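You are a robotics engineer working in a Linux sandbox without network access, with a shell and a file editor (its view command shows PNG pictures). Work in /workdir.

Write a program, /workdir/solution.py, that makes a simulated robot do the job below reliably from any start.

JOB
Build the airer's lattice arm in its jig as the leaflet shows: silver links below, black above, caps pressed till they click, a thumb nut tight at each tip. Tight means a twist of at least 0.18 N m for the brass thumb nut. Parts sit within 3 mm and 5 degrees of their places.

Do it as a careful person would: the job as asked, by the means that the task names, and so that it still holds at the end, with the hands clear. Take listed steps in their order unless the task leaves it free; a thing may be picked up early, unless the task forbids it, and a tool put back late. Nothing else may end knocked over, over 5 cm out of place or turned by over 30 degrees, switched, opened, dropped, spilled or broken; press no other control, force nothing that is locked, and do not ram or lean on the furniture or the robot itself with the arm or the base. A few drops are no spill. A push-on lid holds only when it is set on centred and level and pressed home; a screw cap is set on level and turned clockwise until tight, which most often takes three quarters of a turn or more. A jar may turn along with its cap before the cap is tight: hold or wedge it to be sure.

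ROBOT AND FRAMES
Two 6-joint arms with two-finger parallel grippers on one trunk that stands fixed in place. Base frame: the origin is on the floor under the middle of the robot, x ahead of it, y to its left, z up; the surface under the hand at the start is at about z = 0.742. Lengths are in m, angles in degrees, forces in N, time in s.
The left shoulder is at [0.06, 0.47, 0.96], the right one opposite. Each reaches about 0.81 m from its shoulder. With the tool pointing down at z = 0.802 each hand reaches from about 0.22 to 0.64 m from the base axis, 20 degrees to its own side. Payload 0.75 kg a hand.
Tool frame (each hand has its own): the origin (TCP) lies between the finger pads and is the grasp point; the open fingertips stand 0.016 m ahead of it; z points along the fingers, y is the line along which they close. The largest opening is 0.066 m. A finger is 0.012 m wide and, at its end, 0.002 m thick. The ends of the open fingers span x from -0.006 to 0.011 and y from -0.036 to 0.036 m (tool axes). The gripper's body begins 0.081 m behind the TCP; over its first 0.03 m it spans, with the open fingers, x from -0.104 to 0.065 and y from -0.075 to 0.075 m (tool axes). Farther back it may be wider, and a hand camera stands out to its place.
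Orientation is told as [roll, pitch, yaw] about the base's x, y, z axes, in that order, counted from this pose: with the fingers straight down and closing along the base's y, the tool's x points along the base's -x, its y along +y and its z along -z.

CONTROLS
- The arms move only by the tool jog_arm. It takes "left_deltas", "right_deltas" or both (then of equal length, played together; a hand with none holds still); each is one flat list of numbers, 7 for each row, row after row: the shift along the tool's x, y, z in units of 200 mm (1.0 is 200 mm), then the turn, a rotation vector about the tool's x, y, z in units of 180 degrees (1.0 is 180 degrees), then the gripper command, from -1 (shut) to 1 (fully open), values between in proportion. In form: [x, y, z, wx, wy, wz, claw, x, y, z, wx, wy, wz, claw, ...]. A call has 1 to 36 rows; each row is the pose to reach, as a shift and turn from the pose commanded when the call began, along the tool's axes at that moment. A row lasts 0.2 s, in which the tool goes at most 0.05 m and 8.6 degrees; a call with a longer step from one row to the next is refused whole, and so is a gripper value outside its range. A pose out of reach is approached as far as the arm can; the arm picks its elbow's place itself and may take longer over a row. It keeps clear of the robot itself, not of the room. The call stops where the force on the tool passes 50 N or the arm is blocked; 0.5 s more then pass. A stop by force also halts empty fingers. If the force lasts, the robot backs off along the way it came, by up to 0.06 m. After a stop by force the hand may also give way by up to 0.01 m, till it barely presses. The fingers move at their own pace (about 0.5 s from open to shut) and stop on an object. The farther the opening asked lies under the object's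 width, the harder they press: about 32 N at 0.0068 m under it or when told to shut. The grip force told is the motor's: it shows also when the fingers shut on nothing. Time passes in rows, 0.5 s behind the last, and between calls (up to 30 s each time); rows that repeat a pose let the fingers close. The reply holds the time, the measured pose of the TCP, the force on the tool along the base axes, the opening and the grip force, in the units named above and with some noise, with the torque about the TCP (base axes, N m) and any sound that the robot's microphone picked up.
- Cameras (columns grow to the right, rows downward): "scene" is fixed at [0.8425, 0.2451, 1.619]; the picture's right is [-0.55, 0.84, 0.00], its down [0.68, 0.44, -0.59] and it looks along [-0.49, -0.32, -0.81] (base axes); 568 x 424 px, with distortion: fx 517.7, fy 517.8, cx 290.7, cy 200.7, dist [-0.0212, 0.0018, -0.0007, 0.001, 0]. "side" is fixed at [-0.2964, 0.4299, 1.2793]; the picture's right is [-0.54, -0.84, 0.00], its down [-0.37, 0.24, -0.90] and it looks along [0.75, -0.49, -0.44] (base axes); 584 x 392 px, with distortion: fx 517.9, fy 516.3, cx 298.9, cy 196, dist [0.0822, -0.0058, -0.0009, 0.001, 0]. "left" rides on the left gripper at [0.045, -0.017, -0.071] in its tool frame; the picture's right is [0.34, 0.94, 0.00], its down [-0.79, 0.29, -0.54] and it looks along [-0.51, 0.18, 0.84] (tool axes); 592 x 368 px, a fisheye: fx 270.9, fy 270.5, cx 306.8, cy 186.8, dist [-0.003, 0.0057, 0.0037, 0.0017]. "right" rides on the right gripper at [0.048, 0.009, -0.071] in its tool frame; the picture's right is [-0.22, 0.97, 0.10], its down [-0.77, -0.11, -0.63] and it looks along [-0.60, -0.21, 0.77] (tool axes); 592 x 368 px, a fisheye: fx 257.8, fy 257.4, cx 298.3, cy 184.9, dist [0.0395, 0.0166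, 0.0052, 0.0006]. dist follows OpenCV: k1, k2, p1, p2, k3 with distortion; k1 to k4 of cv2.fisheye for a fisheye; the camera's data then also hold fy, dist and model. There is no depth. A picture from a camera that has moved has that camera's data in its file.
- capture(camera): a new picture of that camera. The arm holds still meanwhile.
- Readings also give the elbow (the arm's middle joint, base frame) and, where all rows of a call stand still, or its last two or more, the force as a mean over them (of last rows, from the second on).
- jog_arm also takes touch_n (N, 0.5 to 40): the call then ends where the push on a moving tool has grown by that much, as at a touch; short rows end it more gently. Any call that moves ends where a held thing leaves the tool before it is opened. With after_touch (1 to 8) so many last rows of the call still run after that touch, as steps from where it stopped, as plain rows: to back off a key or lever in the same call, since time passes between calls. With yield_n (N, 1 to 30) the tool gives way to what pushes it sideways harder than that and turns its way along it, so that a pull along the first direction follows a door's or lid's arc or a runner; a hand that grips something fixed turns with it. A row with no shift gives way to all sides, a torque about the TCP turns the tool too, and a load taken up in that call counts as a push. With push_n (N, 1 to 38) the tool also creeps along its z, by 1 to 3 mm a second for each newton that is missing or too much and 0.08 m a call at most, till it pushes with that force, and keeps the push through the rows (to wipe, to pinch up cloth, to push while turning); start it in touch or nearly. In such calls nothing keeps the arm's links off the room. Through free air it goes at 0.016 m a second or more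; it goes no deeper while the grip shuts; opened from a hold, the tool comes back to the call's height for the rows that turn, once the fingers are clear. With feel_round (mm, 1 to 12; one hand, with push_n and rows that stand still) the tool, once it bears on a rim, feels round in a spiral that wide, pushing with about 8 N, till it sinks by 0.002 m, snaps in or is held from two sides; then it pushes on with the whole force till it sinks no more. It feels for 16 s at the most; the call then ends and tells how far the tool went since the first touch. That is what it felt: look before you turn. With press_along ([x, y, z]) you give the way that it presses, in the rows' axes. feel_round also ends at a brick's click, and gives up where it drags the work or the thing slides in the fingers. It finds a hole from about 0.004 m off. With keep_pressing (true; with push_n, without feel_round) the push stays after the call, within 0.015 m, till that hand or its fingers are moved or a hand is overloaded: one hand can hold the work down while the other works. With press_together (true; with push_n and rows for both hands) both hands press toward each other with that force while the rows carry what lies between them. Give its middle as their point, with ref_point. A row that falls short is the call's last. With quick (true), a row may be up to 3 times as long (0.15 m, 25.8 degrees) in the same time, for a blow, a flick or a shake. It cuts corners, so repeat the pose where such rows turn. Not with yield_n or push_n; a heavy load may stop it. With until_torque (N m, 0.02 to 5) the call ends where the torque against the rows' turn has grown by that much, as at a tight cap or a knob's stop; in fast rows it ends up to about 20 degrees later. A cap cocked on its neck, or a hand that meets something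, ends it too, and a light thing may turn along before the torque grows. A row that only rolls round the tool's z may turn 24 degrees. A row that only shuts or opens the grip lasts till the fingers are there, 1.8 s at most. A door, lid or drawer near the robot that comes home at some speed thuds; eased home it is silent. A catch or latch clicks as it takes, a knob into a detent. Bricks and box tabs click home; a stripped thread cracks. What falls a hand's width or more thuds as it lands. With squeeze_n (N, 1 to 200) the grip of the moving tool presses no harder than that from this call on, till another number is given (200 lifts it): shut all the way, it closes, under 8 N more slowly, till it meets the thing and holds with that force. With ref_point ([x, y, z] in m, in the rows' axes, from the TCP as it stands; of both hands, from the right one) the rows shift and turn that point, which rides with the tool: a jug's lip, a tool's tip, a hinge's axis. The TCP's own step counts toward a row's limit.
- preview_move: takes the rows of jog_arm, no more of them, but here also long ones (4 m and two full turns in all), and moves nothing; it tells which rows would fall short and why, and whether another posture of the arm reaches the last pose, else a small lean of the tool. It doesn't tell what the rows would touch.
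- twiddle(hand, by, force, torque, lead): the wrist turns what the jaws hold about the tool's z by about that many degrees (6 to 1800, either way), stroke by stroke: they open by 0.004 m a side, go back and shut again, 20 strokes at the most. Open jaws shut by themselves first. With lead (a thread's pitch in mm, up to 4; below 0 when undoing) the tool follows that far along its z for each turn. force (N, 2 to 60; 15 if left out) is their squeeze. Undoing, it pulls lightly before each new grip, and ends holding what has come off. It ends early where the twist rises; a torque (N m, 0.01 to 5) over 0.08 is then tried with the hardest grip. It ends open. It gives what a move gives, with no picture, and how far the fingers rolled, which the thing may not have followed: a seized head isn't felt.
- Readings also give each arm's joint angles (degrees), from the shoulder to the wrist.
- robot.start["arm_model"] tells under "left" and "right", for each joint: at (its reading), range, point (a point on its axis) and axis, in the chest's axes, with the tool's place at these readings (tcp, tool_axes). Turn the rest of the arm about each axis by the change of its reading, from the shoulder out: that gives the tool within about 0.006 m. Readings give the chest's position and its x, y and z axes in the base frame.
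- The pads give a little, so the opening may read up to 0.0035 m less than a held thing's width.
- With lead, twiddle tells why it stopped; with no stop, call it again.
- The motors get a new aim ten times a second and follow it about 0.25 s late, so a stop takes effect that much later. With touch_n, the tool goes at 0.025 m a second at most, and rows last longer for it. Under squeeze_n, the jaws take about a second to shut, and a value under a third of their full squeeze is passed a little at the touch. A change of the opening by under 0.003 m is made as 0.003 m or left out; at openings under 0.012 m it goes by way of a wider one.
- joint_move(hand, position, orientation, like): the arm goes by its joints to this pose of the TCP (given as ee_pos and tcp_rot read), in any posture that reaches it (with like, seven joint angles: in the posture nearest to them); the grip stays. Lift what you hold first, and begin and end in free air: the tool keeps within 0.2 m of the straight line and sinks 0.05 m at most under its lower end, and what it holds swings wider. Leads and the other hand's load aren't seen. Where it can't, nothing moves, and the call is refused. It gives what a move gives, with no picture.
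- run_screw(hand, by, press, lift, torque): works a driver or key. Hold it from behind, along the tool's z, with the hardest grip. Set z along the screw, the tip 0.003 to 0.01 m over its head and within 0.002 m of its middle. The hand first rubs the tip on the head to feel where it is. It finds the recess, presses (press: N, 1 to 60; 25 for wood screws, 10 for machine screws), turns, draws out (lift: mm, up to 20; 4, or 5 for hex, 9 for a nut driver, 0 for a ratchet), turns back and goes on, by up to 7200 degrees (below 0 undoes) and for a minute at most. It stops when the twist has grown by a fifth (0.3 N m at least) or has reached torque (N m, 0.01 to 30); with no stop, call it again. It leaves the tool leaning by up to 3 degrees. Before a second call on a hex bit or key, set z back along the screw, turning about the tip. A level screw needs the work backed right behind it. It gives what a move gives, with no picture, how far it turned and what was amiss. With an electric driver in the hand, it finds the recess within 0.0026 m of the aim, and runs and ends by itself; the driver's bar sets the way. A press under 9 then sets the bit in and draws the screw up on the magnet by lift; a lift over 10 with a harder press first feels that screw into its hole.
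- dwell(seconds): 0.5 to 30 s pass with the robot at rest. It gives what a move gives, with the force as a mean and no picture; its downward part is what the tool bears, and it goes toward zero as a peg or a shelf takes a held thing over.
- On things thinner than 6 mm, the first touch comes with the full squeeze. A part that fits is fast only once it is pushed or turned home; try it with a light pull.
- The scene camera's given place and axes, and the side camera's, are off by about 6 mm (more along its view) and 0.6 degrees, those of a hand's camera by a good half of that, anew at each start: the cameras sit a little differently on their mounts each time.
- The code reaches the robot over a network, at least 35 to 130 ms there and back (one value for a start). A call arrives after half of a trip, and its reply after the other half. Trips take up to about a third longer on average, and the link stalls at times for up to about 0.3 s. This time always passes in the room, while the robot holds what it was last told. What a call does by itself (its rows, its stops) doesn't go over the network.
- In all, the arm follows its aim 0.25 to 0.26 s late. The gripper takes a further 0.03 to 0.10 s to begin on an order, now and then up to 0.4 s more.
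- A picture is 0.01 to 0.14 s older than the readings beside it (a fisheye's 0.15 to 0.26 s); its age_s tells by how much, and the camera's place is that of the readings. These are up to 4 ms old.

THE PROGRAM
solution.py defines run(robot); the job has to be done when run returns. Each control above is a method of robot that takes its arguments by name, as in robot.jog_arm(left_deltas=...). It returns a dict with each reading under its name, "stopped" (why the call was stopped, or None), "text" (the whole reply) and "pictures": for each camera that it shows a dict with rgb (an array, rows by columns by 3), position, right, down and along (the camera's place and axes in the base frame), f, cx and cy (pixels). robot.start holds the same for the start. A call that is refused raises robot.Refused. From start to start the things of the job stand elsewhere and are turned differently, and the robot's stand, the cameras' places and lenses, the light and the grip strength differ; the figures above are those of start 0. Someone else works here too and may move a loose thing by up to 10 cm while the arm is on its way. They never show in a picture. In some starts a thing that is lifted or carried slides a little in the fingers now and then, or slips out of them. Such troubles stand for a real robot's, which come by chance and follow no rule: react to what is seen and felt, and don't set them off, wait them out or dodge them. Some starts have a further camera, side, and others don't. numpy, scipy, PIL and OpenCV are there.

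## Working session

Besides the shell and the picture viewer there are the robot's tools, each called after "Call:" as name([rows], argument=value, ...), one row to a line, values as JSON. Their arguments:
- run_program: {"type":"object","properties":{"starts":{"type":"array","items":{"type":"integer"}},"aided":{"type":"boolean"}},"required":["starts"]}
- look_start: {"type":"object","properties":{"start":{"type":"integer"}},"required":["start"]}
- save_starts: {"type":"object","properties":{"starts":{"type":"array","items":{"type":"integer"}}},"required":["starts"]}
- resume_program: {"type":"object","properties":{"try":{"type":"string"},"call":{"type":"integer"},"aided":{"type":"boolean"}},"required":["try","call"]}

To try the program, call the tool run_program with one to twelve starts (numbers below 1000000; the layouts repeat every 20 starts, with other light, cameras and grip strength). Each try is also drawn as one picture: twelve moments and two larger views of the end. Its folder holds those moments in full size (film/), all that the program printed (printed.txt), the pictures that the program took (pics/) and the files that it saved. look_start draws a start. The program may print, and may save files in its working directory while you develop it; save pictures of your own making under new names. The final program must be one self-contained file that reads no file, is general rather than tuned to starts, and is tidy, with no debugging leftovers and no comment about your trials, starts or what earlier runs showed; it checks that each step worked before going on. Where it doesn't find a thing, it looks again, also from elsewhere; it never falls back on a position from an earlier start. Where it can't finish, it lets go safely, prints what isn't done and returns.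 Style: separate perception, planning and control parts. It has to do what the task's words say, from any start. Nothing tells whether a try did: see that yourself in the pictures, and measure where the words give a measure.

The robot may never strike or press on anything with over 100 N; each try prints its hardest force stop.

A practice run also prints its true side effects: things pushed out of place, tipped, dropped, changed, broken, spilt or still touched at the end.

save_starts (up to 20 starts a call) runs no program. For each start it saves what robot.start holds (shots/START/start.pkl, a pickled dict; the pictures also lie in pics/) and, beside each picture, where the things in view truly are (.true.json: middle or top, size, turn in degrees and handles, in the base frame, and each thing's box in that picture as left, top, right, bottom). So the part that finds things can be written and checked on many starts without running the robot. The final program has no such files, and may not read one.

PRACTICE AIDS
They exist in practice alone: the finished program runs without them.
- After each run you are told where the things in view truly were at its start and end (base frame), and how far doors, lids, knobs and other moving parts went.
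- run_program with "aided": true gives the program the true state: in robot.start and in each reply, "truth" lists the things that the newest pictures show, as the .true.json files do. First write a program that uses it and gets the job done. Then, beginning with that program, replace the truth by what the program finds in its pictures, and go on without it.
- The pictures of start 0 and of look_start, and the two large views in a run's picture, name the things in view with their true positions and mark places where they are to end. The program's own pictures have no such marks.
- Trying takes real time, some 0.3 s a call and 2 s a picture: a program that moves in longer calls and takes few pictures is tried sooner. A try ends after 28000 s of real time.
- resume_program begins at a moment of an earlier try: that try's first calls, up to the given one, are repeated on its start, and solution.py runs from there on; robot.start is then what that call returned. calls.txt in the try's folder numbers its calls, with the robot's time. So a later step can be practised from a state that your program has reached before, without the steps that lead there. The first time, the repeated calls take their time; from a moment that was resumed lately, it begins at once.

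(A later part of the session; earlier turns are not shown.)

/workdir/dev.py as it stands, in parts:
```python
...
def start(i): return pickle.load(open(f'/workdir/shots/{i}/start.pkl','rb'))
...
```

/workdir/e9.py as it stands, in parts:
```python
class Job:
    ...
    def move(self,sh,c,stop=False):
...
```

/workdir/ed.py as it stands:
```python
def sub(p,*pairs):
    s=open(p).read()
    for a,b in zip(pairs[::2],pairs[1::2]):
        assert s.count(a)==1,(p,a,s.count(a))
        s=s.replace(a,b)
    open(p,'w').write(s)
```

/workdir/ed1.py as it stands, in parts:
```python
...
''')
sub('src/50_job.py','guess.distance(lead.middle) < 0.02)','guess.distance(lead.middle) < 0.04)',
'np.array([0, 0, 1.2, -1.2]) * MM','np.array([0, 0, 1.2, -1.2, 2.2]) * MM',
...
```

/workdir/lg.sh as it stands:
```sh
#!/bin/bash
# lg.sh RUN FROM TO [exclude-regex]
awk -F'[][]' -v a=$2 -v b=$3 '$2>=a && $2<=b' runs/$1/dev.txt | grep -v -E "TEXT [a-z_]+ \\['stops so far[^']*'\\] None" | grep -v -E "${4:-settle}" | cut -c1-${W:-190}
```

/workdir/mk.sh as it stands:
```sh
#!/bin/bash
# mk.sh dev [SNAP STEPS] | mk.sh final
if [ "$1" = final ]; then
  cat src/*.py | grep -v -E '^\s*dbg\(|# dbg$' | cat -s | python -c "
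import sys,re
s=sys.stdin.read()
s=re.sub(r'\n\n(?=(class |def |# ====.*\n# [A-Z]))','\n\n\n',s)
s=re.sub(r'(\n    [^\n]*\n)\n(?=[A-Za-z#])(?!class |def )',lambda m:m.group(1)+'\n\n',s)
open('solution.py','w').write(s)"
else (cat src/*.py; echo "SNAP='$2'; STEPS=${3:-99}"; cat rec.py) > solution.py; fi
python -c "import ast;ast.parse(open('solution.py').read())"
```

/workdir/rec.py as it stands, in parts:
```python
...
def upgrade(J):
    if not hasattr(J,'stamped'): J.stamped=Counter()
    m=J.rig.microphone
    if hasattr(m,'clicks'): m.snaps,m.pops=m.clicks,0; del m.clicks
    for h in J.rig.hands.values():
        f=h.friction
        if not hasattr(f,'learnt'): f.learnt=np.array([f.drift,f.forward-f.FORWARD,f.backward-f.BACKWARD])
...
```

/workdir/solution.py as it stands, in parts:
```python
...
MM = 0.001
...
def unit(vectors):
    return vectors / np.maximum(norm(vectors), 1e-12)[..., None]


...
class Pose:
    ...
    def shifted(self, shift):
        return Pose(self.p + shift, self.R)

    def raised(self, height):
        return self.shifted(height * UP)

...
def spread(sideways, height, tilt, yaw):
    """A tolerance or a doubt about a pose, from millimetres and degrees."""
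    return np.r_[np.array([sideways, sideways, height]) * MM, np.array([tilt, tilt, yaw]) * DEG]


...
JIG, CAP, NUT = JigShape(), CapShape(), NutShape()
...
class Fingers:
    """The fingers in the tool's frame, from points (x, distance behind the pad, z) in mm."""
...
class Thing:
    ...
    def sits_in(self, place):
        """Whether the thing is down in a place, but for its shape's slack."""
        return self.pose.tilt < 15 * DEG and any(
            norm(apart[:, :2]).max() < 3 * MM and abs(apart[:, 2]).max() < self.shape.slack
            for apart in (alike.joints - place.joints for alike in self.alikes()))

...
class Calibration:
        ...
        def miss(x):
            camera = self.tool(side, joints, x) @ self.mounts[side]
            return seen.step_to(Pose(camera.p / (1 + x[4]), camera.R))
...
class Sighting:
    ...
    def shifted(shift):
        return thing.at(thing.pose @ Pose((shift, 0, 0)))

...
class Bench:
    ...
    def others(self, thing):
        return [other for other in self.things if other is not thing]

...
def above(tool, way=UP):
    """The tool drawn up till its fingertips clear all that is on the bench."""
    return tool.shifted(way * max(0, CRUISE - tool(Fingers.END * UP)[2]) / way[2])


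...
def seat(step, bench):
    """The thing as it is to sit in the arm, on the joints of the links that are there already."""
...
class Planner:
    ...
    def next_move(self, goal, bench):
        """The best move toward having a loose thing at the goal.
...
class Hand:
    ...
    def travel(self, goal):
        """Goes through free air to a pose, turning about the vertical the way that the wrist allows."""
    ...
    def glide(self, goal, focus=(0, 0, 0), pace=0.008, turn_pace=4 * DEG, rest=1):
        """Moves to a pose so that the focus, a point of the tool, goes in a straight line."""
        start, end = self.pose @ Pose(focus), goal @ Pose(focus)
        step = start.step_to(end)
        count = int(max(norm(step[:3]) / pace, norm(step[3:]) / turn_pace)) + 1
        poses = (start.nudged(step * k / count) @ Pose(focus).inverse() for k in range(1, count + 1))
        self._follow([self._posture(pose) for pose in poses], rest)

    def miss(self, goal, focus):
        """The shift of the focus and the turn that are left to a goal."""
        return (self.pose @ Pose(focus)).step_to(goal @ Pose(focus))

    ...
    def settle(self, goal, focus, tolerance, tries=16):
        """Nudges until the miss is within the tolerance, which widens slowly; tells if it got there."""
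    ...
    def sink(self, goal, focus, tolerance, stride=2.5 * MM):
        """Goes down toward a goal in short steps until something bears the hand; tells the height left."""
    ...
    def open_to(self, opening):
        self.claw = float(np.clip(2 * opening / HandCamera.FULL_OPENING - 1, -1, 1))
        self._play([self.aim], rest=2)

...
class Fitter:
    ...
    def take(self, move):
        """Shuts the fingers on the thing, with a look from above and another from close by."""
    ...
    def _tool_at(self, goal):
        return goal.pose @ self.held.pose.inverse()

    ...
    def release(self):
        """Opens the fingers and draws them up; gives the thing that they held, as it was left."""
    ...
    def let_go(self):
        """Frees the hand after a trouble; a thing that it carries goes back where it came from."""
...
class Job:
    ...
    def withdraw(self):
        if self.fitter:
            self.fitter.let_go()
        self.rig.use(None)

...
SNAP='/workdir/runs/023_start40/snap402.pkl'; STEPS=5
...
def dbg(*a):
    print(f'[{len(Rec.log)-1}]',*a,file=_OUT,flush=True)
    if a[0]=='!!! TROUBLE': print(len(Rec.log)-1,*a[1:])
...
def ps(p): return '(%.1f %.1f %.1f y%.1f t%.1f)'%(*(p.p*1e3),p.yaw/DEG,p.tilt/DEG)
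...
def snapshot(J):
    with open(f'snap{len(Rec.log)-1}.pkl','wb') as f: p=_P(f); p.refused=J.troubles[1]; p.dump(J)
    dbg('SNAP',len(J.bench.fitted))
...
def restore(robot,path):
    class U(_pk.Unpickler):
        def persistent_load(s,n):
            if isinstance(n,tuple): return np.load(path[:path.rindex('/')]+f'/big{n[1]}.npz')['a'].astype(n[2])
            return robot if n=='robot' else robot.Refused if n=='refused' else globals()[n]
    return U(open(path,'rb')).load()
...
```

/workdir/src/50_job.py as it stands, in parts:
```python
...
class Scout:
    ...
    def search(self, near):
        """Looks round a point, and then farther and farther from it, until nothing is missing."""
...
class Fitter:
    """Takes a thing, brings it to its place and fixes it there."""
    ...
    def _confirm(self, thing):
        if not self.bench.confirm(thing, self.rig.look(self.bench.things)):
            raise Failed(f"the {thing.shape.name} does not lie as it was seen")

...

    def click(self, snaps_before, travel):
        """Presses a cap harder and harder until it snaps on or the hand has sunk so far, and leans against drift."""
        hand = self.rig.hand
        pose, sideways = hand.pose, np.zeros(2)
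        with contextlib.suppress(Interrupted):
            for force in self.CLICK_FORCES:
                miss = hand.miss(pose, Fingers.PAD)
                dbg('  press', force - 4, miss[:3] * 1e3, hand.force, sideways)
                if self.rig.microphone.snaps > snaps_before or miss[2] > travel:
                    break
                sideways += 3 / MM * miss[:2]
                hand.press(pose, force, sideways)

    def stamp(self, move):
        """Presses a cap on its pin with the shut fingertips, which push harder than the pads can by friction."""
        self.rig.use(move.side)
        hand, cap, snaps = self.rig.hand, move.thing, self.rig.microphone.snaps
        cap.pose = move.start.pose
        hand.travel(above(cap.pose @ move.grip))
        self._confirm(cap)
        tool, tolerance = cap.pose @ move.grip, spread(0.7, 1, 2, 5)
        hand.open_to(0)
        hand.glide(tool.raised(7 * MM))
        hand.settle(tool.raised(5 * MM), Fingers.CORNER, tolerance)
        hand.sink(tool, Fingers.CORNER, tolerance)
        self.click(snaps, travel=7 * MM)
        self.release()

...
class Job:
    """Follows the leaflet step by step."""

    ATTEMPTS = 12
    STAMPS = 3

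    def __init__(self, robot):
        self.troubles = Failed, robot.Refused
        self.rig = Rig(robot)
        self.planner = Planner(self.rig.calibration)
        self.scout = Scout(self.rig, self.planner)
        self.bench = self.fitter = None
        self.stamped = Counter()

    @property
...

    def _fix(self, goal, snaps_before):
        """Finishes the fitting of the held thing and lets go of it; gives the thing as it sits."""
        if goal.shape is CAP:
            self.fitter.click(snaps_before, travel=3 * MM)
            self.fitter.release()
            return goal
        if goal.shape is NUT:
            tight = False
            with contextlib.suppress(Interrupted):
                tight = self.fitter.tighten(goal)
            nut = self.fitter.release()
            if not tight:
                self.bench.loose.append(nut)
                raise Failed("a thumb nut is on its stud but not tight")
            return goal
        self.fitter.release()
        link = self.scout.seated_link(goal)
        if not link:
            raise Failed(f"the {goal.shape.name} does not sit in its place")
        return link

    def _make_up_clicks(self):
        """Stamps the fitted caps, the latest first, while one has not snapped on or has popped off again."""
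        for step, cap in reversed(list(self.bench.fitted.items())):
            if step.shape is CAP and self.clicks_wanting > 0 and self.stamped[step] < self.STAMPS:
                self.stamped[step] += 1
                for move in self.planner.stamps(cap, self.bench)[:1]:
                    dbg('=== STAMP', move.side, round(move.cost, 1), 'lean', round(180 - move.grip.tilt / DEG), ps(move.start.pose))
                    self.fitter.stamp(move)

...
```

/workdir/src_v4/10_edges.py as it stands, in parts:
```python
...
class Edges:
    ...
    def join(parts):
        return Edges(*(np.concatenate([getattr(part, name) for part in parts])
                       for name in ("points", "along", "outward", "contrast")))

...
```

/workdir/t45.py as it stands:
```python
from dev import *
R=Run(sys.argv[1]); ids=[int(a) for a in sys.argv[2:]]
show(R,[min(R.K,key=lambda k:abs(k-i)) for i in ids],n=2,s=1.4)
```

```bash
cd /workdir; ./lg.sh 024_start40 0 410 'settle|look|sink|track|shut|press (-2|2|6|14|22) ' | cut -c1-150
```

```text
[0] SNAP 8
[0] === PLAN cap left 1.3 lean 10 [ 1.23  0.   19.31] True (-147.4 110.5 -6.5 y-60.0 t0.0) (48.6 114.0 21.5 y-75.0 t0.0)
[3] confirm cap 38 1.0 [ 0.4   0.82 -0.16] [ 0.01  0.05 -0.  ] [-0. -0. -0.] 0.64
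[7] confirm cap 45 0.92 [ 0.1  -0.11 -0.17] [ 0.39 -0.2  -0.  ] [-0. -0. -0.] 0.45
[34] left 1.1 entry 10.7
[38] === STAMP left 0.6 lean 10 (48.6 114.0 21.5 y-45.0 t0.0)
[40] confirm cap 30 1.0 [ 0.33 -0.27  0.07] [ 0.01 -0.01  0.  ] [ 0. -0. -0.] 0.98
[55]   press 10 [ 0.1  -0.28  0.25] [-1.4  1.5 14.6] [-0.62  0.69]
[57]   press 18 [ 0.17 -0.24  0.45] [ 7.2 -6.  19.5] [ 0.11 -1.09]
[58] TEXT jog_arm ['heard: snap'] None
[62] SNAP 9
[62] === PLAN cap left 0.3 lean 0 [ 3.5  0.  18.1] True (-111.4 68.8 -6.5 y-60.0 t0.0) (-47.2 114.3 21.5 y-120.0 t0.0)
[64] confirm cap 36 1.0 [-0.09  0.62 -0.25] [-0.08  0.13 -0.  ] [ 0. -0.  0.] 0.86
[67] confirm cap 46 0.98 [ 0.35 -0.07 -0.23] [ 0.23 -0.06 -0.  ] [-0. -0.  0.] 0.61
[97] left 1.9 entry 10.5
[101] === STAMP left 0.1 lean 5 (-47.2 114.3 21.5 y-45.0 t0.0)
[103] confirm cap 28 1.0 [ 0.77 -0.47  0.1 ] [ 0.01 -0.01  0.  ] [ 0. -0. -0.] 0.95
[117]   press 10 [-0.12  0.22  0.37] [ 0.5 -0.7 15. ] [-0.34  0.93]
[119]   press 18 [-0.2  -0.15  0.99] [ 5.3 -5.7 21.5] [-1.17  2.37]
[120] TEXT jog_arm ['heard: snap'] None
[124] SNAP 10
[124] === PLAN cap left 2.1 lean 10 [ 1.23  0.   19.31] True (-88.5 42.3 -6.5 y-60.0 t0.0) (0.7 57.1 21.5 y-45.0 t0.0)
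[126] confirm cap 37 0.95 [-0.03  0.37 -0.32] [-0.04  0.11 -0.  ] [-0. -0. -0.] 0.78
[129] confirm cap 43 0.88 [ 0.12 -0.42 -0.1 ] [ 0.27 -0.52 -0.  ] [-0. -0. -0.] 0.44
[153] left 1.7 entry 10.5
[157] === STAMP left 1.0 lean 10 (0.7 57.1 21.5 y-45.0 t0.0)
[159] confirm cap 26 0.87 [ 0.87 -0.72  0.12] [ 0.03 -0.01  0.  ] [ 0. -0. -0.] 0.96
[169]   press 10 [0.05 0.12 0.46] [ 3.5 -2.3 13.9] [-0.42  0.37]
[171]   press 18 [ 0.28 -0.14  0.9 ] [ 4.  -5.9 17.8] [0.59 0.32]
[172] TEXT jog_arm ['heard: snap'] None
[176] SNAP 11
[176] === PLAN cap right 3.2 lean 20 [-1.32  0.   20.02] True (-184.1 -10.5 -17.9 y169.9 t0.0) (48.3 -0.2 21.5 y45.0 t0.0)
[179] confirm cap 44 1.0 [-0.03 -0.07 -0.01] [-1.38  0.08 -0.  ] [-0.  0. -0.] 0.71
[182] confirm cap 36 0.95 [ 1.3  -0.1   0.28] [-0.32 -0.02 -0.  ] [0. 0. 0.] 0.78
[204] left 1.1 entry 10.5
[208] === STAMP right 2.5 lean 20 (48.3 -0.2 21.5 y45.0 t0.0)
[210] confirm cap 36 0.97 [0.99 1.15 0.23] [0.02 0.02 0.  ] [ 0. -0. -0.] 0.99
[221]   press 10 [-0.27  0.59  0.63] [-1.3 -2.5 13.7] [ 0.57 -0.6 ]
[222] TEXT jog_arm ['heard: snap'] None
[226] SNAP 12
[226] === PLAN cap right 0.3 lean 5 [ 2.41  0.   18.77] True (-148.0 -19.7 -6.4 y60.0 t0.0) (-47.1 0.3 21.5 y45.0 t0.0)
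[228] confirm cap 34 0.83 [ 0.23 -0.96 -0.17] [-0.15 -0.26 -0.  ] [ 0. -0.  0.] 0.99
[232] confirm cap 45 0.85 [ 0.26 -0.38 -0.18] [ 0.15 -0.36 -0.01] [ 0. -0.  0.] 0.69
[255] left 1.0 entry 10.5
[259] === STAMP right 0.5 lean 10 (-47.1 0.3 21.5 y60.0 t0.0)
[261] confirm cap 32 0.94 [0.08 0.96 0.12] [ 0.04 -0.01  0.  ] [-0.  0. -0.] 1.0
[272]   press 10 [0.21 0.39 0.47] [-4.4 -6.6 11.8] [3.33 4.42]
[274]   press 18 [0.16 0.09 1.3 ] [-1.1 -1.8 20.3] [5.17 6.27]
[276]   press 26 [0.12 0.16 1.37] [-3.4 -4.3 25.5] [5.77 7.15]
[277]   press 30 [-0.02  0.21  1.38] [-3. -6. 32.] [6.12 7.62]
[278]   press 34 [-0.03  0.    1.46] [-4.1 -7.1 32.8] [6.07 8.25]
[279]   press 38 [-0.03  0.    1.46] [-4.6 -7.7 34.9] [5.97 8.26]
[284] === STAMP right 2.7 lean 20 (49.3 1.0 21.8 y45.0 t0.0)
[286] confirm cap 34 0.97 [-1.05 -0.91 -0.07] [-0.02 -0.05  0.  ] [ 0. -0. -0.] 1.0
[297]   press 10 [-0.16  0.03  0.41] [ 0.   1.7 13.5] [2.01 1.29]
[299]   press 18 [-0.3  -0.    0.46] [-0.6 -1.5 21.4] [1.05 1.47]
[301]   press 26 [-0.61  0.11  0.72] [-1.3 -2.4 30.8] [-1.3   1.83]
[302]   press 30 [-0.53  0.01  0.72] [ 5.2  2.  33. ] [-3.13  2.15]
[303]   press 34 [-0.59 -0.04  0.8 ] [ 9.9  4.4 40.7] [-4.71  2.18]
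[304]   press 38 [-0.61  0.05  0.81] [ 8.3  0.6 44.1] [-6.48  2.05]
[305] TEXT jog_arm ['stopped in row 1 (right hand): the force on the tool passed its limit at 50 N (the readings are from after the stop); the command
[309] === STAMP left 1.0 lean 15 (1.6 56.3 21.7 y-45.0 t0.0)
[313] confirm cap 34 1.0 [-1.01  0.46  0.01] [-0.05  0.01  0.  ] [-0. -0. -0.] 0.97
[337]   press 10 [-0.01  0.15  0.28] [ 0.5 -1.3 19.9] [ 1.24 -0.3 ]
[339]   press 18 [-0.17  0.43  0.49] [ 2.  -4.5 29.4] [0.73 1.08]
[341]   press 26 [-0.01  0.31  0.44] [-1.1 -2.5 31.4] [-0.02  3.01]
[342]   press 30 [0.15 0.44 0.66] [-6.2  2.6 31.7] [-0.04  3.95]
[343]   press 34 [0.12 0.43 0.83] [-7.5  3.  36.3] [0.42 5.26]
[344]   press 38 [0.12 0.43 0.83] [-2.3 -2.6 38. ] [0.77 6.55]
[349] === STAMP left 0.1 lean 5 (-46.4 113.8 21.7 y-45.0 t0.0)
[351] confirm cap 31 1.0 [-0.61  0.16  0.02] [-0.14  0.03  0.  ] [ 0. -0. -0.] 0.96
[364]   press 10 [ 0.17 -0.07 -0.02] [-6.9  6.1 16.9] [0.42 0.08]
[366]   press 18 [ 0.09 -0.06  0.14] [-5.6  4.3 24.3] [ 1.68 -0.32]
[368]   press 26 [0.1  0.09 0.28] [-8.5  7.7 28.7] [ 2.25 -0.27]
[369]   press 30 [-0.    0.3   0.34] [-5.5  5.3 32.2] [2.55 0.01]
[370]   press 34 [0.   0.29 0.43] [-1.2 -2.1 37.5] [2.55 0.9 ]
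[371]   press 38 [0.01 0.3  0.43] [-3.3  0.8 37.6] [2.56 1.79]
[376] === STAMP left 0.7 lean 10 (49.0 113.7 21.6 y-45.0 t0.0)
[378] confirm cap 31 1.0 [-0.67  0.72 -0.02] [-0.01  0.1   0.  ] [ 0. -0. -0.] 0.97
[392]   press 10 [-0.27  0.32  0.54] [ 1.6 -1.9 16.7] [0.59 0.01]
[394]   press 18 [0.05 0.1  0.72] [ 1.7 -2.  22.1] [-0.03  0.92]
[396]   press 26 [-0.36  0.7   1.01] [ 2.3 -1.8 31.5] [-1.01  3.09]
[397]   press 30 [-0.24  0.48  1.14] [ 6.2 -7.4 36.6] [-2.08  5.2 ]
[398]   press 34 [-0.21  0.31  1.24] [-3.7  1.3 38. ] [-2.81  6.64]
[399]   press 38 [-0.19  0.32  1.33] [-4.1  1.1 40.7] [-3.43  7.56]
[409] cpu 12.638843131
```

```bash
cd /workdir && ./lg.sh 024_start40 226 284 'zzz' | cut -c1-150; ./lg.sh 024_start40 210 223 'zzz' | cut -c1-150;  ./lg.sh 024_start40 159 173 'zzz' | cut -c1-150; python t45.py 024_start40 261 286 313 242
```

```text
[226] SNAP 12
[226] === PLAN cap right 0.3 lean 5 [ 2.41  0.   18.77] True (-148.0 -19.7 -6.4 y60.0 t0.0) (-47.1 0.3 21.5 y45.0 t0.0)
[228] look right True 201 0.97 [ 0.07 -0.08  0.03] [ 0.    0.03 -0.  ]
[228] confirm cap 34 0.83 [ 0.23 -0.96 -0.17] [-0.15 -0.26 -0.  ] [ 0. -0.  0.] 0.99
[230]   settle [0.45 2.47 2.71] [ 0.53 -0.1   0.25]
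[231]   settle [-0.18 -0.52 -0.73] [-0.3   0.22 -0.04]
[232] look right True 128 0.95 [ 0.36 -0.19  0.38] [ 0.04 -0.04 -0.05]
[232] confirm cap 45 0.85 [ 0.26 -0.38 -0.18] [ 0.15 -0.36 -0.01] [ 0. -0.  0.] 0.69
[233]   settle [ 0.26  0.6  -2.41] [ 0.22 -0.07  0.04]
[234]   settle [0.65 1.42 0.76] [ 0.43 -0.19  0.04]
[235]   settle [ 0.12 -1.01 -0.79] [-0.16  0.05  0.07]
[236]   settle [ 0.32 -0.53  0.2 ] [-0.04  0.    0.06]
[237] shut 13.2 14.5 [ 0.69 -0.01  0.48]
[239] look right True 95 0.92 [ 0.19 -0.33  0.02] [-0.02  0.02 -0.06]
[239] track 23 1.0 [-1.25  0.12 -0.  ] | slid 23 1.0 [-1.59 -0.11  0.65] [ 0.   -0.08 -0.  ] 
[243] look right True 129 0.99 [-0.64  0.44  0.  ] [0.03 0.06 0.11]
[243] track 23 1.0 [ 0.14  0.01 -0.01] | slid 23 1.0 [-0.14 -0.05  0.54] [-0.   -1.68  0.  ] 
[243]   settle [ 0.29 -1.23 -4.29] [-0.37  0.22 -0.06]
[244]   settle [ 0.6  -0.56 -1.86] [-0.15  0.08 -0.06]
[245]   settle [0.23 1.27 0.91] [ 0.4   0.12 -0.2 ]
[246]   settle [-0.14  0.2   1.01] [ 0.15  0.27 -0.2 ]
[246]   settle [-0.14  0.2  -0.99] [ 0.15  0.27 -0.2 ]
[247]   sink [  0.05   0.35 -12.14] [0.16 0.14 0.7 ] [-3.7 -4.8  2.1]
[248]   sink [-0.03  0.3  -8.36] [0.17 0.05 1.31] [ 0.5 -0.4  1.5]
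[249]   sink [-0.24  0.02 -7.25] [0.1  0.08 2.  ] [-1.4 -4.2  2.9]
[250]   sink [-0.29  0.02 -7.16] [0.06 0.05 2.41] [-2.6 -4.3  3.5]
[251]   sink [-0.37  0.34 -4.47] [ 0.16 -0.03  2.77] [-2.2 -2.9  2.3]
[252]   sink [ 0.32  0.42 -1.1 ] [ 0.28 -0.31  4.5 ] [ -7.  -10.1  -0.1]
[253]   sink [ 0.05  0.19 -1.01] [ 0.22 -0.24  4.1 ] [-6.  -8.   4.3]
[254]   sink [-0.14 -0.05 -0.99] [ 0.17 -0.19  4.  ] [-7.1 -9.1  5.1]
[255]   sink [-0.61 -0.14 -0.95] [ 0.15 -0.15  4.02] [ -8.1 -13.4   8.4]
[255] left 1.0 entry 10.5
[259] === STAMP right 0.5 lean 10 (-47.1 0.3 21.5 y60.0 t0.0)
[261] look right True 152 0.98 [-0.25  0.15  0.02] [0.02 0.04 0.01]
[261] confirm cap 32 0.94 [0.08 0.96 0.12] [ 0.04 -0.01  0.  ] [-0.  0. -0.] 1.0
[263]   settle [ 0.97  0.38 -2.85] [ 0.14 -0.28  0.09]
[264]   settle [ 0.5  -0.4  -0.17] [ 0.04 -0.13 -0.94]
[265]   sink [ 0.73 -0.24 -4.23] [ 0.06 -0.23 -0.69] [-2.4 -3.8  1.4]
[266]   sink [ 0.22 -0.42 -2.95] [-0.01 -0.17 -0.67] [-1.8 -2.1  1.8]
[267]   sink [ 0.13 -0.14 -2.9 ] [ 0.07 -0.13 -1.67] [-6.4 -8.   2.4]
[268]   sink [-0.36 -1.05 -2.77] [-0.11 -0.01 -1.65] [-0.9 -3.1  4.9]
[269]   sink [-1.15 -1.86 -3.05] [-0.19  0.15 -2.04] [ -7.  -10.9   7.1]
[269]   press -2 [0. 0. 0.] [ -7.  -10.9   7.1] [0. 0.]
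[270]   press 2 [0.67 0.88 0.19] [-4.9 -7.   5.7] [0. 0.]
[271]   press 6 [0.44 0.59 0.2 ] [-3.3 -5.5  9.4] [2.01 2.65]
[272]   press 10 [0.21 0.39 0.47] [-4.4 -6.6 11.8] [3.33 4.42]
[273]   press 14 [0.4  0.23 1.29] [-2.8 -4.7 14.6] [3.97 5.59]
[274]   press 18 [0.16 0.09 1.3 ] [-1.1 -1.8 20.3] [5.17 6.27]
[275]   press 22 [0.04 0.2  1.3 ] [ -7.3 -10.1  22.5] [5.64 6.55]
[276]   press 26 [0.12 0.16 1.37] [-3.4 -4.3 25.5] [5.77 7.15]
[277]   press 30 [-0.02  0.21  1.38] [-3. -6. 32.] [6.12 7.62]
[278]   press 34 [-0.03  0.    1.46] [-4.1 -7.1 32.8] [6.07 8.25]
[279]   press 38 [-0.03  0.    1.46] [-4.6 -7.7 34.9] [5.97 8.26]
[284] === STAMP right 2.7 lean 20 (49.3 1.0 21.8 y45.0 t0.0)
[210] look right True 91 0.96 [-0.   -0.06 -0.12] [-0.03 -0.01 -0.  ]
[210] confirm cap 36 0.97 [0.99 1.15 0.23] [0.02 0.02 0.  ] [ 0. -0. -0.] 0.99
[212]   settle [-1.26 -0.2  -3.68] [-0.28  0.18  0.1 ]
[213]   settle [-0.51 -0.03 -1.1 ] [-0.11  0.01  0.12]
[214]   settle [0.06 0.3  0.19] [-0.1  -0.23  0.44]
[215]   sink [ 0.47  0.61 -2.63] [ 0.01 -0.39  0.44] [-7.9 -9.5  2.3]
[216]   sink [-0.03  0.19 -2.63] [-0.12 -0.26  0.45] [-6.9 -6.7  2.6]
[217]   sink [-0.99 -0.72 -2.5 ] [-0.34 -0.02  0.51] [-6.4 -6.6  4.8]
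[218]   sink [-1.1  -0.8  -2.38] [-0.37  0.01  0.51] [-4.8 -4.7  5.5]
[218]   press -2 [0. 0. 0.] [-4.8 -4.7  5.5] [0. 0.]
[219]   press 2 [ 0.11  0.09 -0.03] [-1.1 -1.3  6.2] [0. 0.]
[220]   press 6 [ 0.08 -0.29  0.68] [ 3.2  1.8 11.7] [0.34 0.27]
[221]   press 10 [-0.27  0.59  0.63] [-1.3 -2.5 13.7] [ 0.57 -0.6 ]
[222] TEXT jog_arm ['heard: snap'] None
[222]   press 14 [0.26 0.75 1.46] [ 3.8  4.2 18.1] [-0.23  1.16]
[159] look left True 130 1.0 [-0.12 -0.    0.25] [-0.02 -0.01  0.01]
[159] confirm cap 26 0.87 [ 0.87 -0.72  0.12] [ 0.03 -0.01  0.  ] [ 0. -0. -0.] 0.96
[161]   settle [ 0.1   0.93 -3.79] [0.2  0.05 0.1 ]
[162]   settle [ 0.45  0.29 -0.83] [-0.04 -0.11  0.1 ]
[163]   sink [-0.11  0.83 -3.11] [-0.22 -0.03  0.89] [-8.8 10.7  0.2]
[164]   sink [-0.47  1.13 -3.02] [-0.28  0.01  1.18] [-8.   9.6  3.8]
[165]   sink [-0.53  1.18 -2.95] [-0.35 -0.04  1.28] [-1.5  0.5  4.4]
[166]   sink [-0.58  1.75 -2.95] [-0.26  0.05  1.35] [-0.4  0.8  6.3]
[166]   press -2 [0. 0. 0.] [-0.4  0.8  6.3] [0. 0.]
[167]   press 2 [ 0.04 -0.14  0.19] [-3.8  4.9  6.4] [0. 0.]
[168]   press 6 [-0.18  0.26  0.47] [ 6.2 -6.  13.7] [ 0.11 -0.42]
[169]   press 10 [0.05 0.12 0.46] [ 3.5 -2.3 13.9] [-0.42  0.37]
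[170]   press 14 [ 0.29 -0.14  0.76] [ 1.3 -1.7 15.7] [-0.28  0.74]
[171]   press 18 [ 0.28 -0.14  0.9 ] [ 4.  -5.9 17.8] [0.59 0.32]
[172] TEXT jog_arm ['heard: snap'] None
[172]   press 22 [0.04 0.03 2.05] [ 6.6 -9.  27.8] [ 1.44 -0.09]
```

View /workdir/v/a.png

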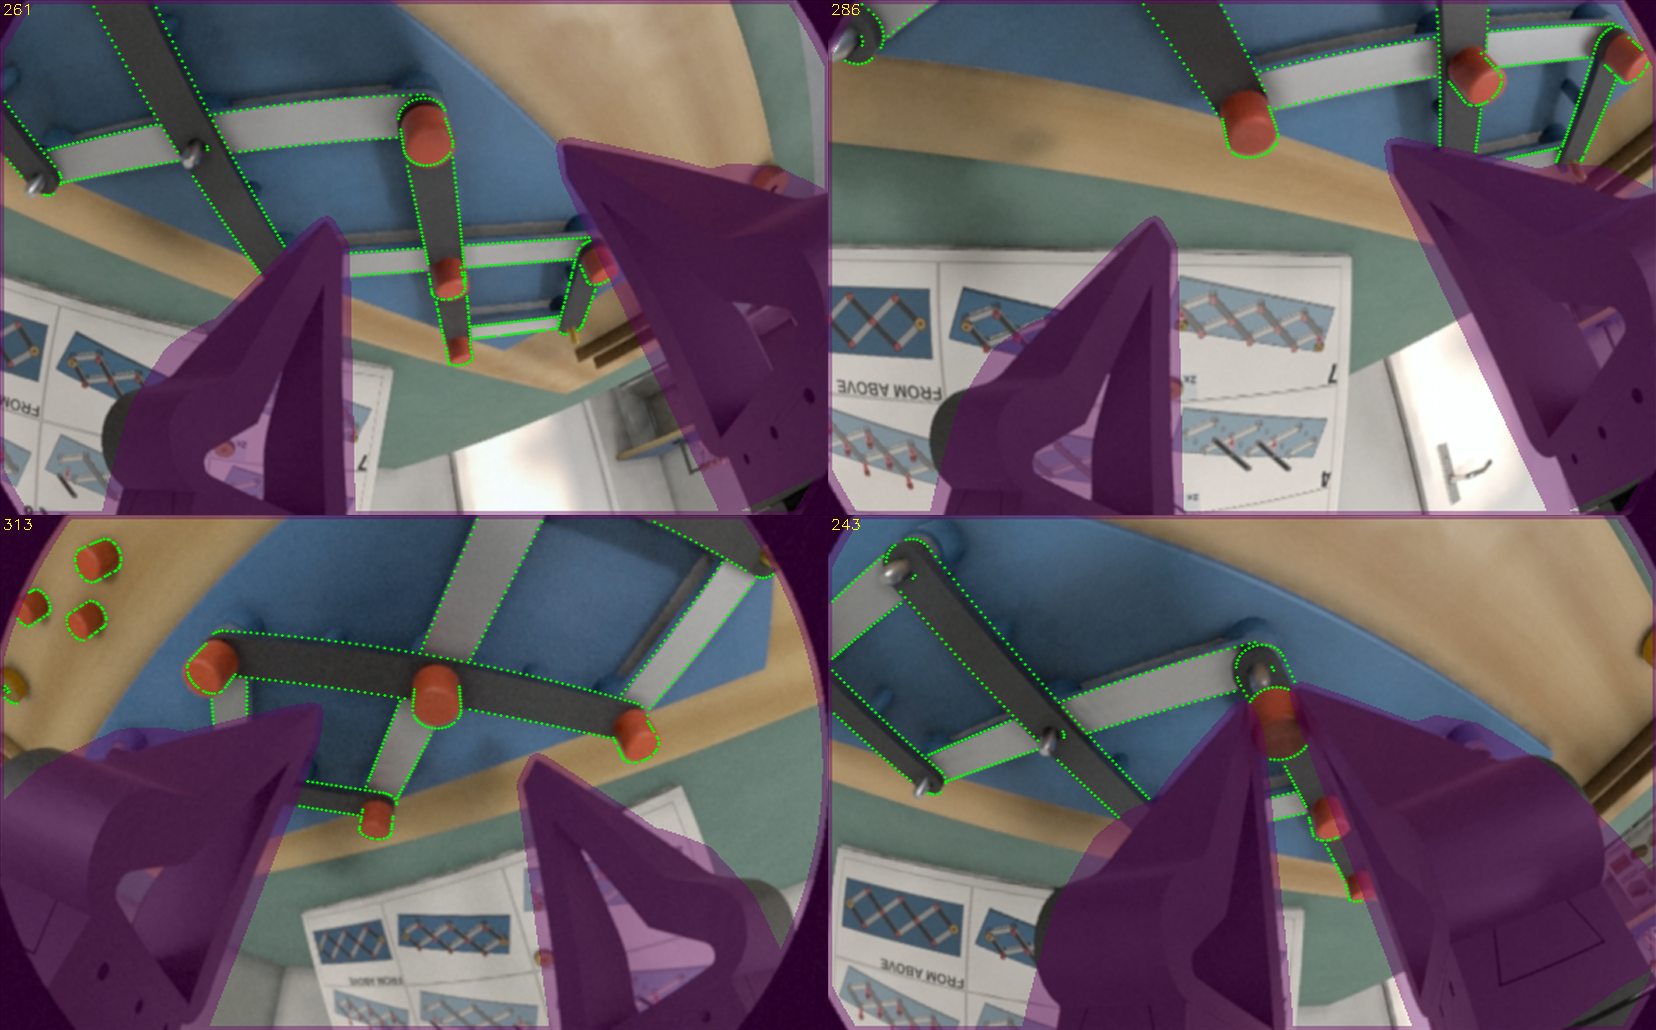

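```bash
cd /workdir && cat > t54.py <<'E'
import re,glob,sys
for f in sorted(glob.glob(f'runs/{sys.argv[1]}_*/dev.txt')):
    out=[];cur=None
    for l in open(f):
        if '=== PLAN cap' in l or '=== STAMP' in l:
            m=re.search(r'(left|right) \S+ lean (\d+)',l); cur=dict(s=m[1][0]+m[2]+('S' if 'STAMP' in l else ''),p=[],snap=False); out.append(cur)
        elif '=== PLAN' in l: cur=None
        elif cur and '  press' in l:
            v=[float(x) for x in re.findall(r'-?\d+\.?\d*',l[l.index('press'):])]; cur['p'].append(v)
        elif cur and 'heard: snap' in l: cur['snap']=True
    print(f[5:16],' '.join('%s:%s'%(c['s'],('%d/%d(%.1f)%s'%(c['p'][-1][0],c['p'][-1][6],c['p'][-1][3],'' if c['snap'] else '!!') if c['p'] else 'sink' if c['snap'] else '-')) for c in out if c['p'] or c['snap']))
E
python t54.py 023; python t54.py 020
```

```text
023_start11 l15:26/28(1.9) l5:22/27(1.5) r10:34/32(0.6) r10:30/26(0.8) r0:34/33(0.6) r0:30/29(1.3) r0:30/26(0.7) r20:30/27(0.2)
023_start12 l0:10/16(1.1) l0:sink l0:10/18(1.1) l20:6/10(0.9) r10:14/14(1.4) r10:10/13(0.8) r10:10/11(1.4) r0:2/8(1.1)
023_start13 l15:10/11(1.0) l0:2/7(0.7) l15:6/14(1.1) r20:6/7(1.1) r10:10/13(1.2) r5:sink r5:sink r0:10/12(0.9)
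023_start14 l10:26/24(1.2) l0:26/24(0.9) l10:30/27(1.4) r30:26/25(1.4) r15:30/32(2.9) r10:26/26(1.6) r10:22/25(1.4) r0:18/21(1.6)
023_start15 l10:30/31(1.8) l0:22/23(1.3) l10:22/22(1.4) r25:26/23(1.3) r10:30/29(1.1) r5:26/27(1.0) r5:34/30(1.2) r0:34/30(1.3)
023_start17 l0:10/12(1.0) l0:sink l0:10/13(0.8) l20:14/14(1.3) l0:14/15(1.8) r10:6/11(1.1) r10:10/12(0.9) r0:14/18(1.6)
023_start18 l25:30/31(1.3) l10:26/22(1.4) r20:26/29(1.1) r20:26/23(1.5) r5:30/29(1.5) r5:26/31(1.7) r5:22/29(1.6) r0:26/24(1.1)
023_start19 l15:sink l0:sink r15:2/2(1.1) r10:6/12(1.3) r0:sink r0:sink r0:sink r0:sink
023_start40 l10:38/44(4.5)!! l15:42/43(1.6)!!
023_start41 l15:30/26(2.6) l0:42/39(3.7)!! l0:42/42(3.8)!!
023_start42 l10:6/9(1.1) l0:14/17(1.2) l10:22/25(1.2) r25:14/19(1.6) r10:10/17(1.3) r10:14/14(1.8) r10:26/24(2.0) r0:18/20(1.4)
023_start43 l15:34/29(1.3) l0:22/21(0.9) l15:22/22(1.2) r20:34/33(1.5) r10:22/22(1.4) r5:22/23(1.1) r5:26/26(1.3) r0:30/29(2.0)
020_start10 l10:26/29(1.4) l0:18/19(0.8) l5:18/20(0.2) l20:34/27(0.8) r15:22/25(1.6) r10:42/31(3.6) r10:26/24(1.6) r0:18/23(1.8)
020_start11 l15:34/25(3.7)!! l20:38/27(5.4)!! l20:30/25(2.5) l5:26/27(1.4) r10:26/25(1.1) r10:26/22(0.5) r0:26/30(1.4) r0:26/29(0.9) r0:22/22(0.8)
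020_start12 
020_start13 
020_start14 l10:26/27(1.4) l0:18/17(1.4) l10:26/19(1.0) r30:30/28(1.2)!!
020_start15 l15:26/22(1.3) l0:22/20(1.2) l10:30/22(1.1) r25:38/30(1.9)!!
020_start16 l0:18/19(1.5) l10:22/21(1.5) l0:26/19(1.6) l0:22/15(1.8) l0:30/32(2.5) l5:22/20(2.0) r20:26/19(1.2) r5:22/24(1.5)
020_start35 l15:14/12(1.2) l0:10/13(0.8) l10:22/25(1.6) r25:18/19(0.7) r10:34/32(1.1) r5:22/23(0.8) r5:22/23(1.2) r35:22/20(1.0)
020_start6/ l10:6/13(1.2) l0:10/16(1.0) l10:14/13(1.1) r25:18/13(0.6) r10:6/7(1.0) r10:14/13(1.0) r10:10/14(1.4) r0:6/13(1.5)
020_start7/ l0:sink l0:10/14(1.0) l0:10/14(0.7) l20:6/11(0.8) l0:22/23(1.1) r20:10/14(1.4) r20:6/12(0.9) r5:6/12(1.4)
020_start8/ l15:22/20(1.1) l0:22/22(1.0) l10:30/26(0.9) r30:26/27(1.9) r15:22/23(1.6) r10:26/26(1.5) r15:30/29(1.7) r0:18/23(1.8)
020_start9/ l15:6/10(0.9) l0:6/11(1.0) l10:14/12(1.1) r20:6/5(0.5) r10:14/18(1.5) r5:26/27(1.6) r0:sink r0:14/18(1.2)
```

```bash
cd /workdir && python - <<'E'
from ed import sub
sub('src/50_job.py','''    def click(self, snaps_before, travel):
        """Presses a cap harder and harder until it snaps on or the hand has sunk so far, and leans against drift."""
        hand = self.rig.hand
        pose, sideways = hand.pose, np.zeros(2)
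''','''    def click(self, pose, snaps_before, travel):
        """Presses a cap harder and harder until it snaps on or the hand has sunk so far, and leans against drift."""
        hand, sideways = self.rig.hand, np.zeros(2)
''','''                sideways += 3 / MM * miss[:2]
''','''                sideways += 4 / MM * (miss - np.clip(miss, -0.5 * MM, 0.5 * MM))[:2]
''','''        cap.pose = move.start.pose
        hand.travel(above(cap.pose @ move.grip))
        self._confirm(cap)
        tool, tolerance = cap.pose @ move.grip, spread(0.7, 1, 2, 5)
        hand.open_to(0)
        hand.glide(tool.raised(7 * MM))
        hand.settle(tool.raised(5 * MM), Fingers.CORNER, tolerance)
        hand.sink(tool, Fingers.CORNER, tolerance)
        self.click(snaps, travel=7 * MM)
''','''        tool = move.start.pose @ move.grip
        hand.travel(above(tool))
        self._confirm(cap)
        cap.pose = move.start.pose
        hand.open_to(0)
        hand.glide(tool.raised(7 * MM))
        hand.settle(tool.raised(5 * MM), Fingers.CORNER, spread(0.6, 1, 2, 5))
        self.click(tool, snaps, travel=3 * MM)
''','self.fitter.click(snaps_before, travel=3 * MM)','self.fitter.click(self.rig.hand.pose, snaps_before)',
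'''        """Stamps the fitted caps, the latest first, while one has not snapped on or has popped off again."""
        for step, cap in reversed(list(self.bench.fitted.items())):
            if step.shape is CAP and self.clicks_wanting > 0 and self.stamped[step] < self.STAMPS:
                self.stamped[step] += 1
''','''        """While a cap has not snapped on or has popped off, stamps the latest a few times and then the others."""
        caps = [cap for cap in reversed(self.bench.fitted.values()) if cap.shape is CAP]
        for cap in 3 * caps[:1] + caps:
            if self.clicks_wanting > 0:
''','''    STAMPS = 3
''','','''        self.stamped = Counter()
''','')
sub('src/50_job.py','self.click(tool, snaps, travel=3 * MM)','self.click(tool, snaps)','snaps_before, travel):','snaps_before):','miss[2] > travel','miss[2] > 3 * MM','or the hand has sunk so far,','or the fingers slip down it,')
sub('rec.py','''    if not hasattr(J,'stamped'): J.stamped=Counter()
''','')
E
./mk.sh dev /workdir/runs/023_start40/snap402.pkl 8
cat >> solution.py <<'E'
_click=Fitter.click
def _c(s,p,n):
    if not s.held: _click(s,p,n)
Fitter.click=_c
E
```

```text
(no output)
```

Call:
resume_program(try="023_start40", call=402, aided=false)

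```text
start 40: the program ran to its end; ended at 1155 s after 425 calls; force stops 0; side effects: none; picture: runs/025_start40/film.png
truly, at the start (base frame, m): long silver link middle [0.459, 0.272, 0.773], turned 99.0 degrees; long silver link middle [0.427, 0.278, 0.773], turned 100.0 degrees; short silver link middle [0.371, 0.269, 0.775], turned 57.0 degrees; short silver link middle [0.318, 0.275, 0.775], turned -93.0 degrees; long black link middle [0.49, -0.329, 0.769], turned 99.0 degrees; long black link middle [0.442, -0.324, 0.769], turned 92.0 degrees; short black link middle [0.396, -0.327, 0.769], turned -69.0 degrees; short black link middle [0.346, -0.328, 0.769], turned -104.0 degrees; red pivot cap middle [0.305, 0.079, 0.759], turned -165.0 degrees; red pivot cap middle [0.272, -0.043, 0.748], turned 62.0 degrees; red pivot cap middle [0.309, -0.051, 0.759], turned -50.0 degrees; red pivot cap middle [0.323, -0.123, 0.759], turned -29.0 degrees; red pivot cap middle [0.342, 0.038, 0.759], turned 68.0 degrees; red pivot cap middle [0.366, 0.013, 0.759], turned 56.0 degrees; brass thumb nut middle [0.29, 0.167, 0.759], turned 177.0 degrees; red pivot cap middle [0.344, -0.063, 0.759], turned -175.0 degrees
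truly, at the end (base frame, m): long silver link middle [0.459, -0.083, 0.78], turned 132.0 degrees; long silver link middle [0.455, 0.031, 0.78], turned 132.0 degrees; short silver link middle [0.476, 0.117, 0.781], turned -48.0 degrees; short silver link middle [0.439, -0.17, 0.781], turned 132.0 degrees; long black link middle [0.459, -0.083, 0.78], turned 52.0 degrees; long black link middle [0.455, 0.031, 0.78], turned 52.0 degrees; short black link middle [0.428, 0.115, 0.78], turned -128.0 degrees; short black link middle [0.486, -0.168, 0.78], turned -128.0 degrees; red pivot cap middle [0.501, 0.09, 0.789], turned -179.0 degrees; red pivot cap middle [0.505, -0.024, 0.789], turned -62.0 degrees; red pivot cap middle [0.41, -0.028, 0.789], turned -66.0 degrees; red pivot cap middle [0.414, -0.142, 0.789], turned -62.0 degrees; red pivot cap middle [0.405, 0.086, 0.789], turned 8.0 degrees; red pivot cap middle [0.455, 0.031, 0.789], turned 73.0 degrees; brass thumb nut middle [0.29, 0.167, 0.759], turned 177.0 degrees; red pivot cap middle [0.459, -0.083, 0.789], turned 162.0 degrees
```

```bash
cd /workdir; python t54.py 025; ./lg.sh 025_start40 0 900 'settle|look|sink|track|shut|confirm|PLAN|SNAP|left' | cut -c1-150 | head -90
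```

```text
025_start40 l10S:26/26(-1.0) l5S:22/26(-1.1) l10S:22/21(-1.6) r20S:14/19(-1.6) r10S:10/16(-1.7) r5S:30/26(-1.6) r5S:22/22(-1.5) r5S:26/27(-1.3)
[39]   press -2 [-0.39  0.2  -5.13] [-1.3  1.9  1.6] [0. 0.]
[40]   press 2 [ 1.41 -1.03 -2.83] [-4.3  4.1  4.4] [0. 0.]
[41]   press 6 [ 0.71 -0.94 -2.7 ] [-1.4  0.2  8.4] [ 3.64 -2.1 ]
[42]   press 10 [-0.07 -0.36 -2.71] [ 1.  -0.5 11.6] [ 4.46 -3.85]
[43]   press 14 [-0.09 -0.39 -2.53] [-3.3  3.3 14.8] [ 4.46 -3.85]
[44]   press 18 [-0.25 -0.2  -2.35] [-7.   4.8 19.8] [ 4.46 -3.85]
[45]   press 22 [-0.17  0.11 -1.97] [ 1.1 -1.3 23.7] [ 4.46 -3.85]
[46] TEXT jog_arm ['heard: snap'] None
[46]   press 26 [-0.13 -0.03 -1.02] [-5.7  3.6 26.4] [ 4.46 -3.85]
[93]   press -2 [-0.35 -0.24 -5.23] [-3.1  3.5  1.3] [0. 0.]
[94]   press 2 [ 0.19 -0.69 -3.75] [ 1.6 -1.4  2.7] [0. 0.]
[95]   press 6 [ 0.64 -1.08 -2.93] [-0.7  0.9  8.3] [ 0.   -0.75]
[96]   press 10 [ 0.55 -0.75 -2.8 ] [-0.8  1.8 12.7] [ 0.55 -3.08]
[97]   press 14 [ 0.09 -0.42 -2.49] [-2.1  3.4 16.2] [ 0.73 -4.06]
[98]   press 18 [ 0.19 -0.33 -2.4 ] [-1.6  2.6 20.6] [ 0.73 -4.06]
[99] TEXT jog_arm ['heard: snap'] None
[99]   press 22 [ 0.54 -0.51 -1.15] [ 1.1  0.2 26.3] [ 0.73 -4.06]
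[146]   press -2 [-0.46 -0.26 -4.24] [-3.5  4.6  0. ] [0. 0.]
[147]   press 2 [-0.1  -0.7  -3.21] [-1.2  1.2  2.7] [0. 0.]
[148]   press 6 [ 0.01 -0.72 -2.8 ] [ 0.4 -0.1 12.3] [ 0.   -0.79]
[149]   press 10 [ 0.4  -0.82 -2.76] [ 2.6 -3.1 17.2] [ 0.   -1.68]
[150]   press 14 [ 0.75 -0.19 -2.7 ] [ 0.7  0.9 18.5] [ 0.   -2.96]
[151]   press 18 [ 0.74 -0.18 -2.65] [-1.4  4.  20.7] [ 0.99 -2.96]
[152] TEXT jog_arm ['heard: snap'] None
[152]   press 22 [ 0.14 -0.77 -1.55] [-6.3  7.2 21.9] [ 1.94 -2.96]
[197] === STAMP right 2.6 lean 20 (48.3 -0.2 21.5 y45.0 t0.0)
[203]   press -2 [-0.01  0.62 -5.53] [ 0.3 -0.3  2.2] [0. 0.]
[204]   press 2 [ 2.13  0.57 -2.8 ] [-7.8 -7.9  5.1] [0.   0.48]
[205]   press 6 [ 0.44  0.22 -3.09] [-11.6  -9.1  10. ] [6.51 0.76]
[206]   press 10 [ 0.22  0.1  -2.72] [-10.2  -6.9  13.6] [6.51 0.76]
[207] TEXT jog_arm ['heard: snap'] None
[207]   press 14 [ 0.37  0.31 -1.55] [-5.1 -1.2 19.2] [6.51 0.76]
[264] === STAMP right 0.5 lean 10 (-47.1 0.3 21.5 y60.0 t0.0)
[273]   press -2 [ 0.05 -0.64 -6.  ] [-1.5 -1.2  2.2] [0. 0.]
[274]   press 2 [ 0.55  0.08 -2.68] [4.5 6.8 7.8] [ 0.   -0.57]
[275]   press 6 [ 0.1  -0.43 -2.43] [ 2.   4.4 13.3] [ 0.21 -0.57]
[276] TEXT jog_arm ['heard: snap'] None
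[276]   press 10 [ 0.41  0.03 -1.71] [-1.7  0.3 16.2] [ 0.21 -0.57]
[312] === STAMP right 0.2 lean 5 (0.6 -57.1 21.5 y45.0 t0.0)
[317]   press -2 [-0.16  0.3  -5.71] [-2.6 -3.6  0.8] [0. 0.]
[318]   press 2 [ 0.74  1.15 -2.56] [-3.9 -5.1  3.6] [0. 0.]
[319]   press 6 [-0.5   0.46 -2.77] [ 5.9  3.9 14.9] [0.98 2.61]
[320]   press 10 [-0.01  0.71 -2.83] [-1.2 -2.2 12.1] [0.98 2.61]
[321]   press 14 [ 0.07  0.62 -2.74] [-4.4 -6.  16.2] [0.98 3.46]
[322]   press 18 [-0.19  0.55 -2.69] [ 2.9  0.2 20. ] [0.98 3.93]
[323]   press 22 [ 0.26  0.34 -2.31] [-5.8 -7.8 21.3] [0.98 4.12]
[324]   press 26 [ 0.2   0.34 -2.22] [-2.7 -4.8 25.6] [0.98 4.12]
[325] TEXT jog_arm ['heard: snap'] None
[325]   press 30 [-0.09  0.79 -1.59] [-1.9 -3.6 26.6] [0.98 4.12]
[360] === STAMP right 0.3 lean 5 (48.6 -114.3 21.5 y45.0 t0.0)
[366]   press -2 [-0.42 -0.2  -4.68] [-5.  -4.8  0.3] [0. 0.]
[367]   press 2 [ 0.23  0.31 -2.9 ] [-2.3 -0.7  2.4] [0. 0.]
[368]   press 6 [ 0.3   0.43 -2.78] [1.  2.  6.5] [0. 0.]
[369]   press 10 [ 0.1   0.29 -2.52] [ 0.2  0.7 11.8] [0. 0.]
[370]   press 14 [ 0.16  0.56 -2.44] [-6.8 -5.2 17.4] [0. 0.]
[371]   press 18 [ 0.17  0.56 -2.35] [ 0.1 -0.3 19.3] [0.   0.25]
[372] TEXT jog_arm ['heard: snap'] None
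[372]   press 22 [-0.07 -0.03 -1.48] [ 6.   3.2 22.2] [0.   0.51]
[405] === STAMP right 0.1 lean 5 (-47.1 -113.9 21.5 y45.0 t0.0)
[409]   press -2 [ 0.08 -0.56 -5.98] [-0.9 -0.8  2.4] [0. 0.]
[410]   press 2 [ 0.15 -0.41 -5.07] [2.1 2.1 2.6] [ 0.   -0.22]
[411]   press 6 [ 0.65  0.48 -2.65] [1.2 1.6 6.3] [ 0.   -0.22]
[412]   press 10 [ 0.03  0.11 -2.6 ] [-1.1 -0.3 14.6] [ 0.61 -0.22]
[413]   press 14 [ 0.22  0.16 -2.49] [-0.7 -0.2 17.6] [ 0.61 -0.22]
[414]   press 18 [ 0.11  0.1  -2.43] [ 1.2  1.8 21.5] [ 0.61 -0.22]
[415]   press 22 [ 0.08  0.18 -2.37] [-1.3 -1.6 22.6] [ 0.61 -0.22]
[416] TEXT jog_arm ['heard: snap'] None
[416]   press 26 [ 0.61  0.39 -1.31] [ 3.4  3.2 27.3] [ 0.61 -0.22]
[425] cpu 13.811163595
```

```bash
cd /workdir
./mk.sh dev /workdir/runs/023_start40/snap402.pkl 99
cat > e14.py <<'E'

def _run(robot):
    J=restore(robot,SNAP); rng=np.random.default_rng(3)
    for step in J.open_steps:
        goal=seat(step,J.bench)
        try:
            move=J.planner.next_move(goal,J.bench); J.fitter.take(move); h=J.rig.hand
            h.glide(above(h.pose))
            end=above(J.fitter._tool_at(move.goal))
            if not move.goal.sits_in(goal): end=end.shifted(np.r_[0.09,0,0])
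            back=unit((h.pose.p-end.p)*[1,1,0])
            d=rng.uniform(0.02,0.08)
            h.travel(end.shifted(back*d))
            h.claw=2*(goal.width+6*MM)/0.066-1
            h.glide(end.shifted(back*(d-0.05)),pace=0.026)
            J.fitter.release()
            dbg('DROPPED',step.shape.name,ps(end.shifted(back*d)))
        except J.troubles as e:
            dbg('!!! TROUBLE',e); J.fitter.let_go()
    J.scout.search(J.rig.hand.pose.p)
    for t in J.bench.loose: dbg('LOOSE',t.shape.name,ps(t.pose),t.middle*1e3)
    snapshot(J)
    J.withdraw()
E
cat e14.py >> solution.py
```

```text
(no output)
```

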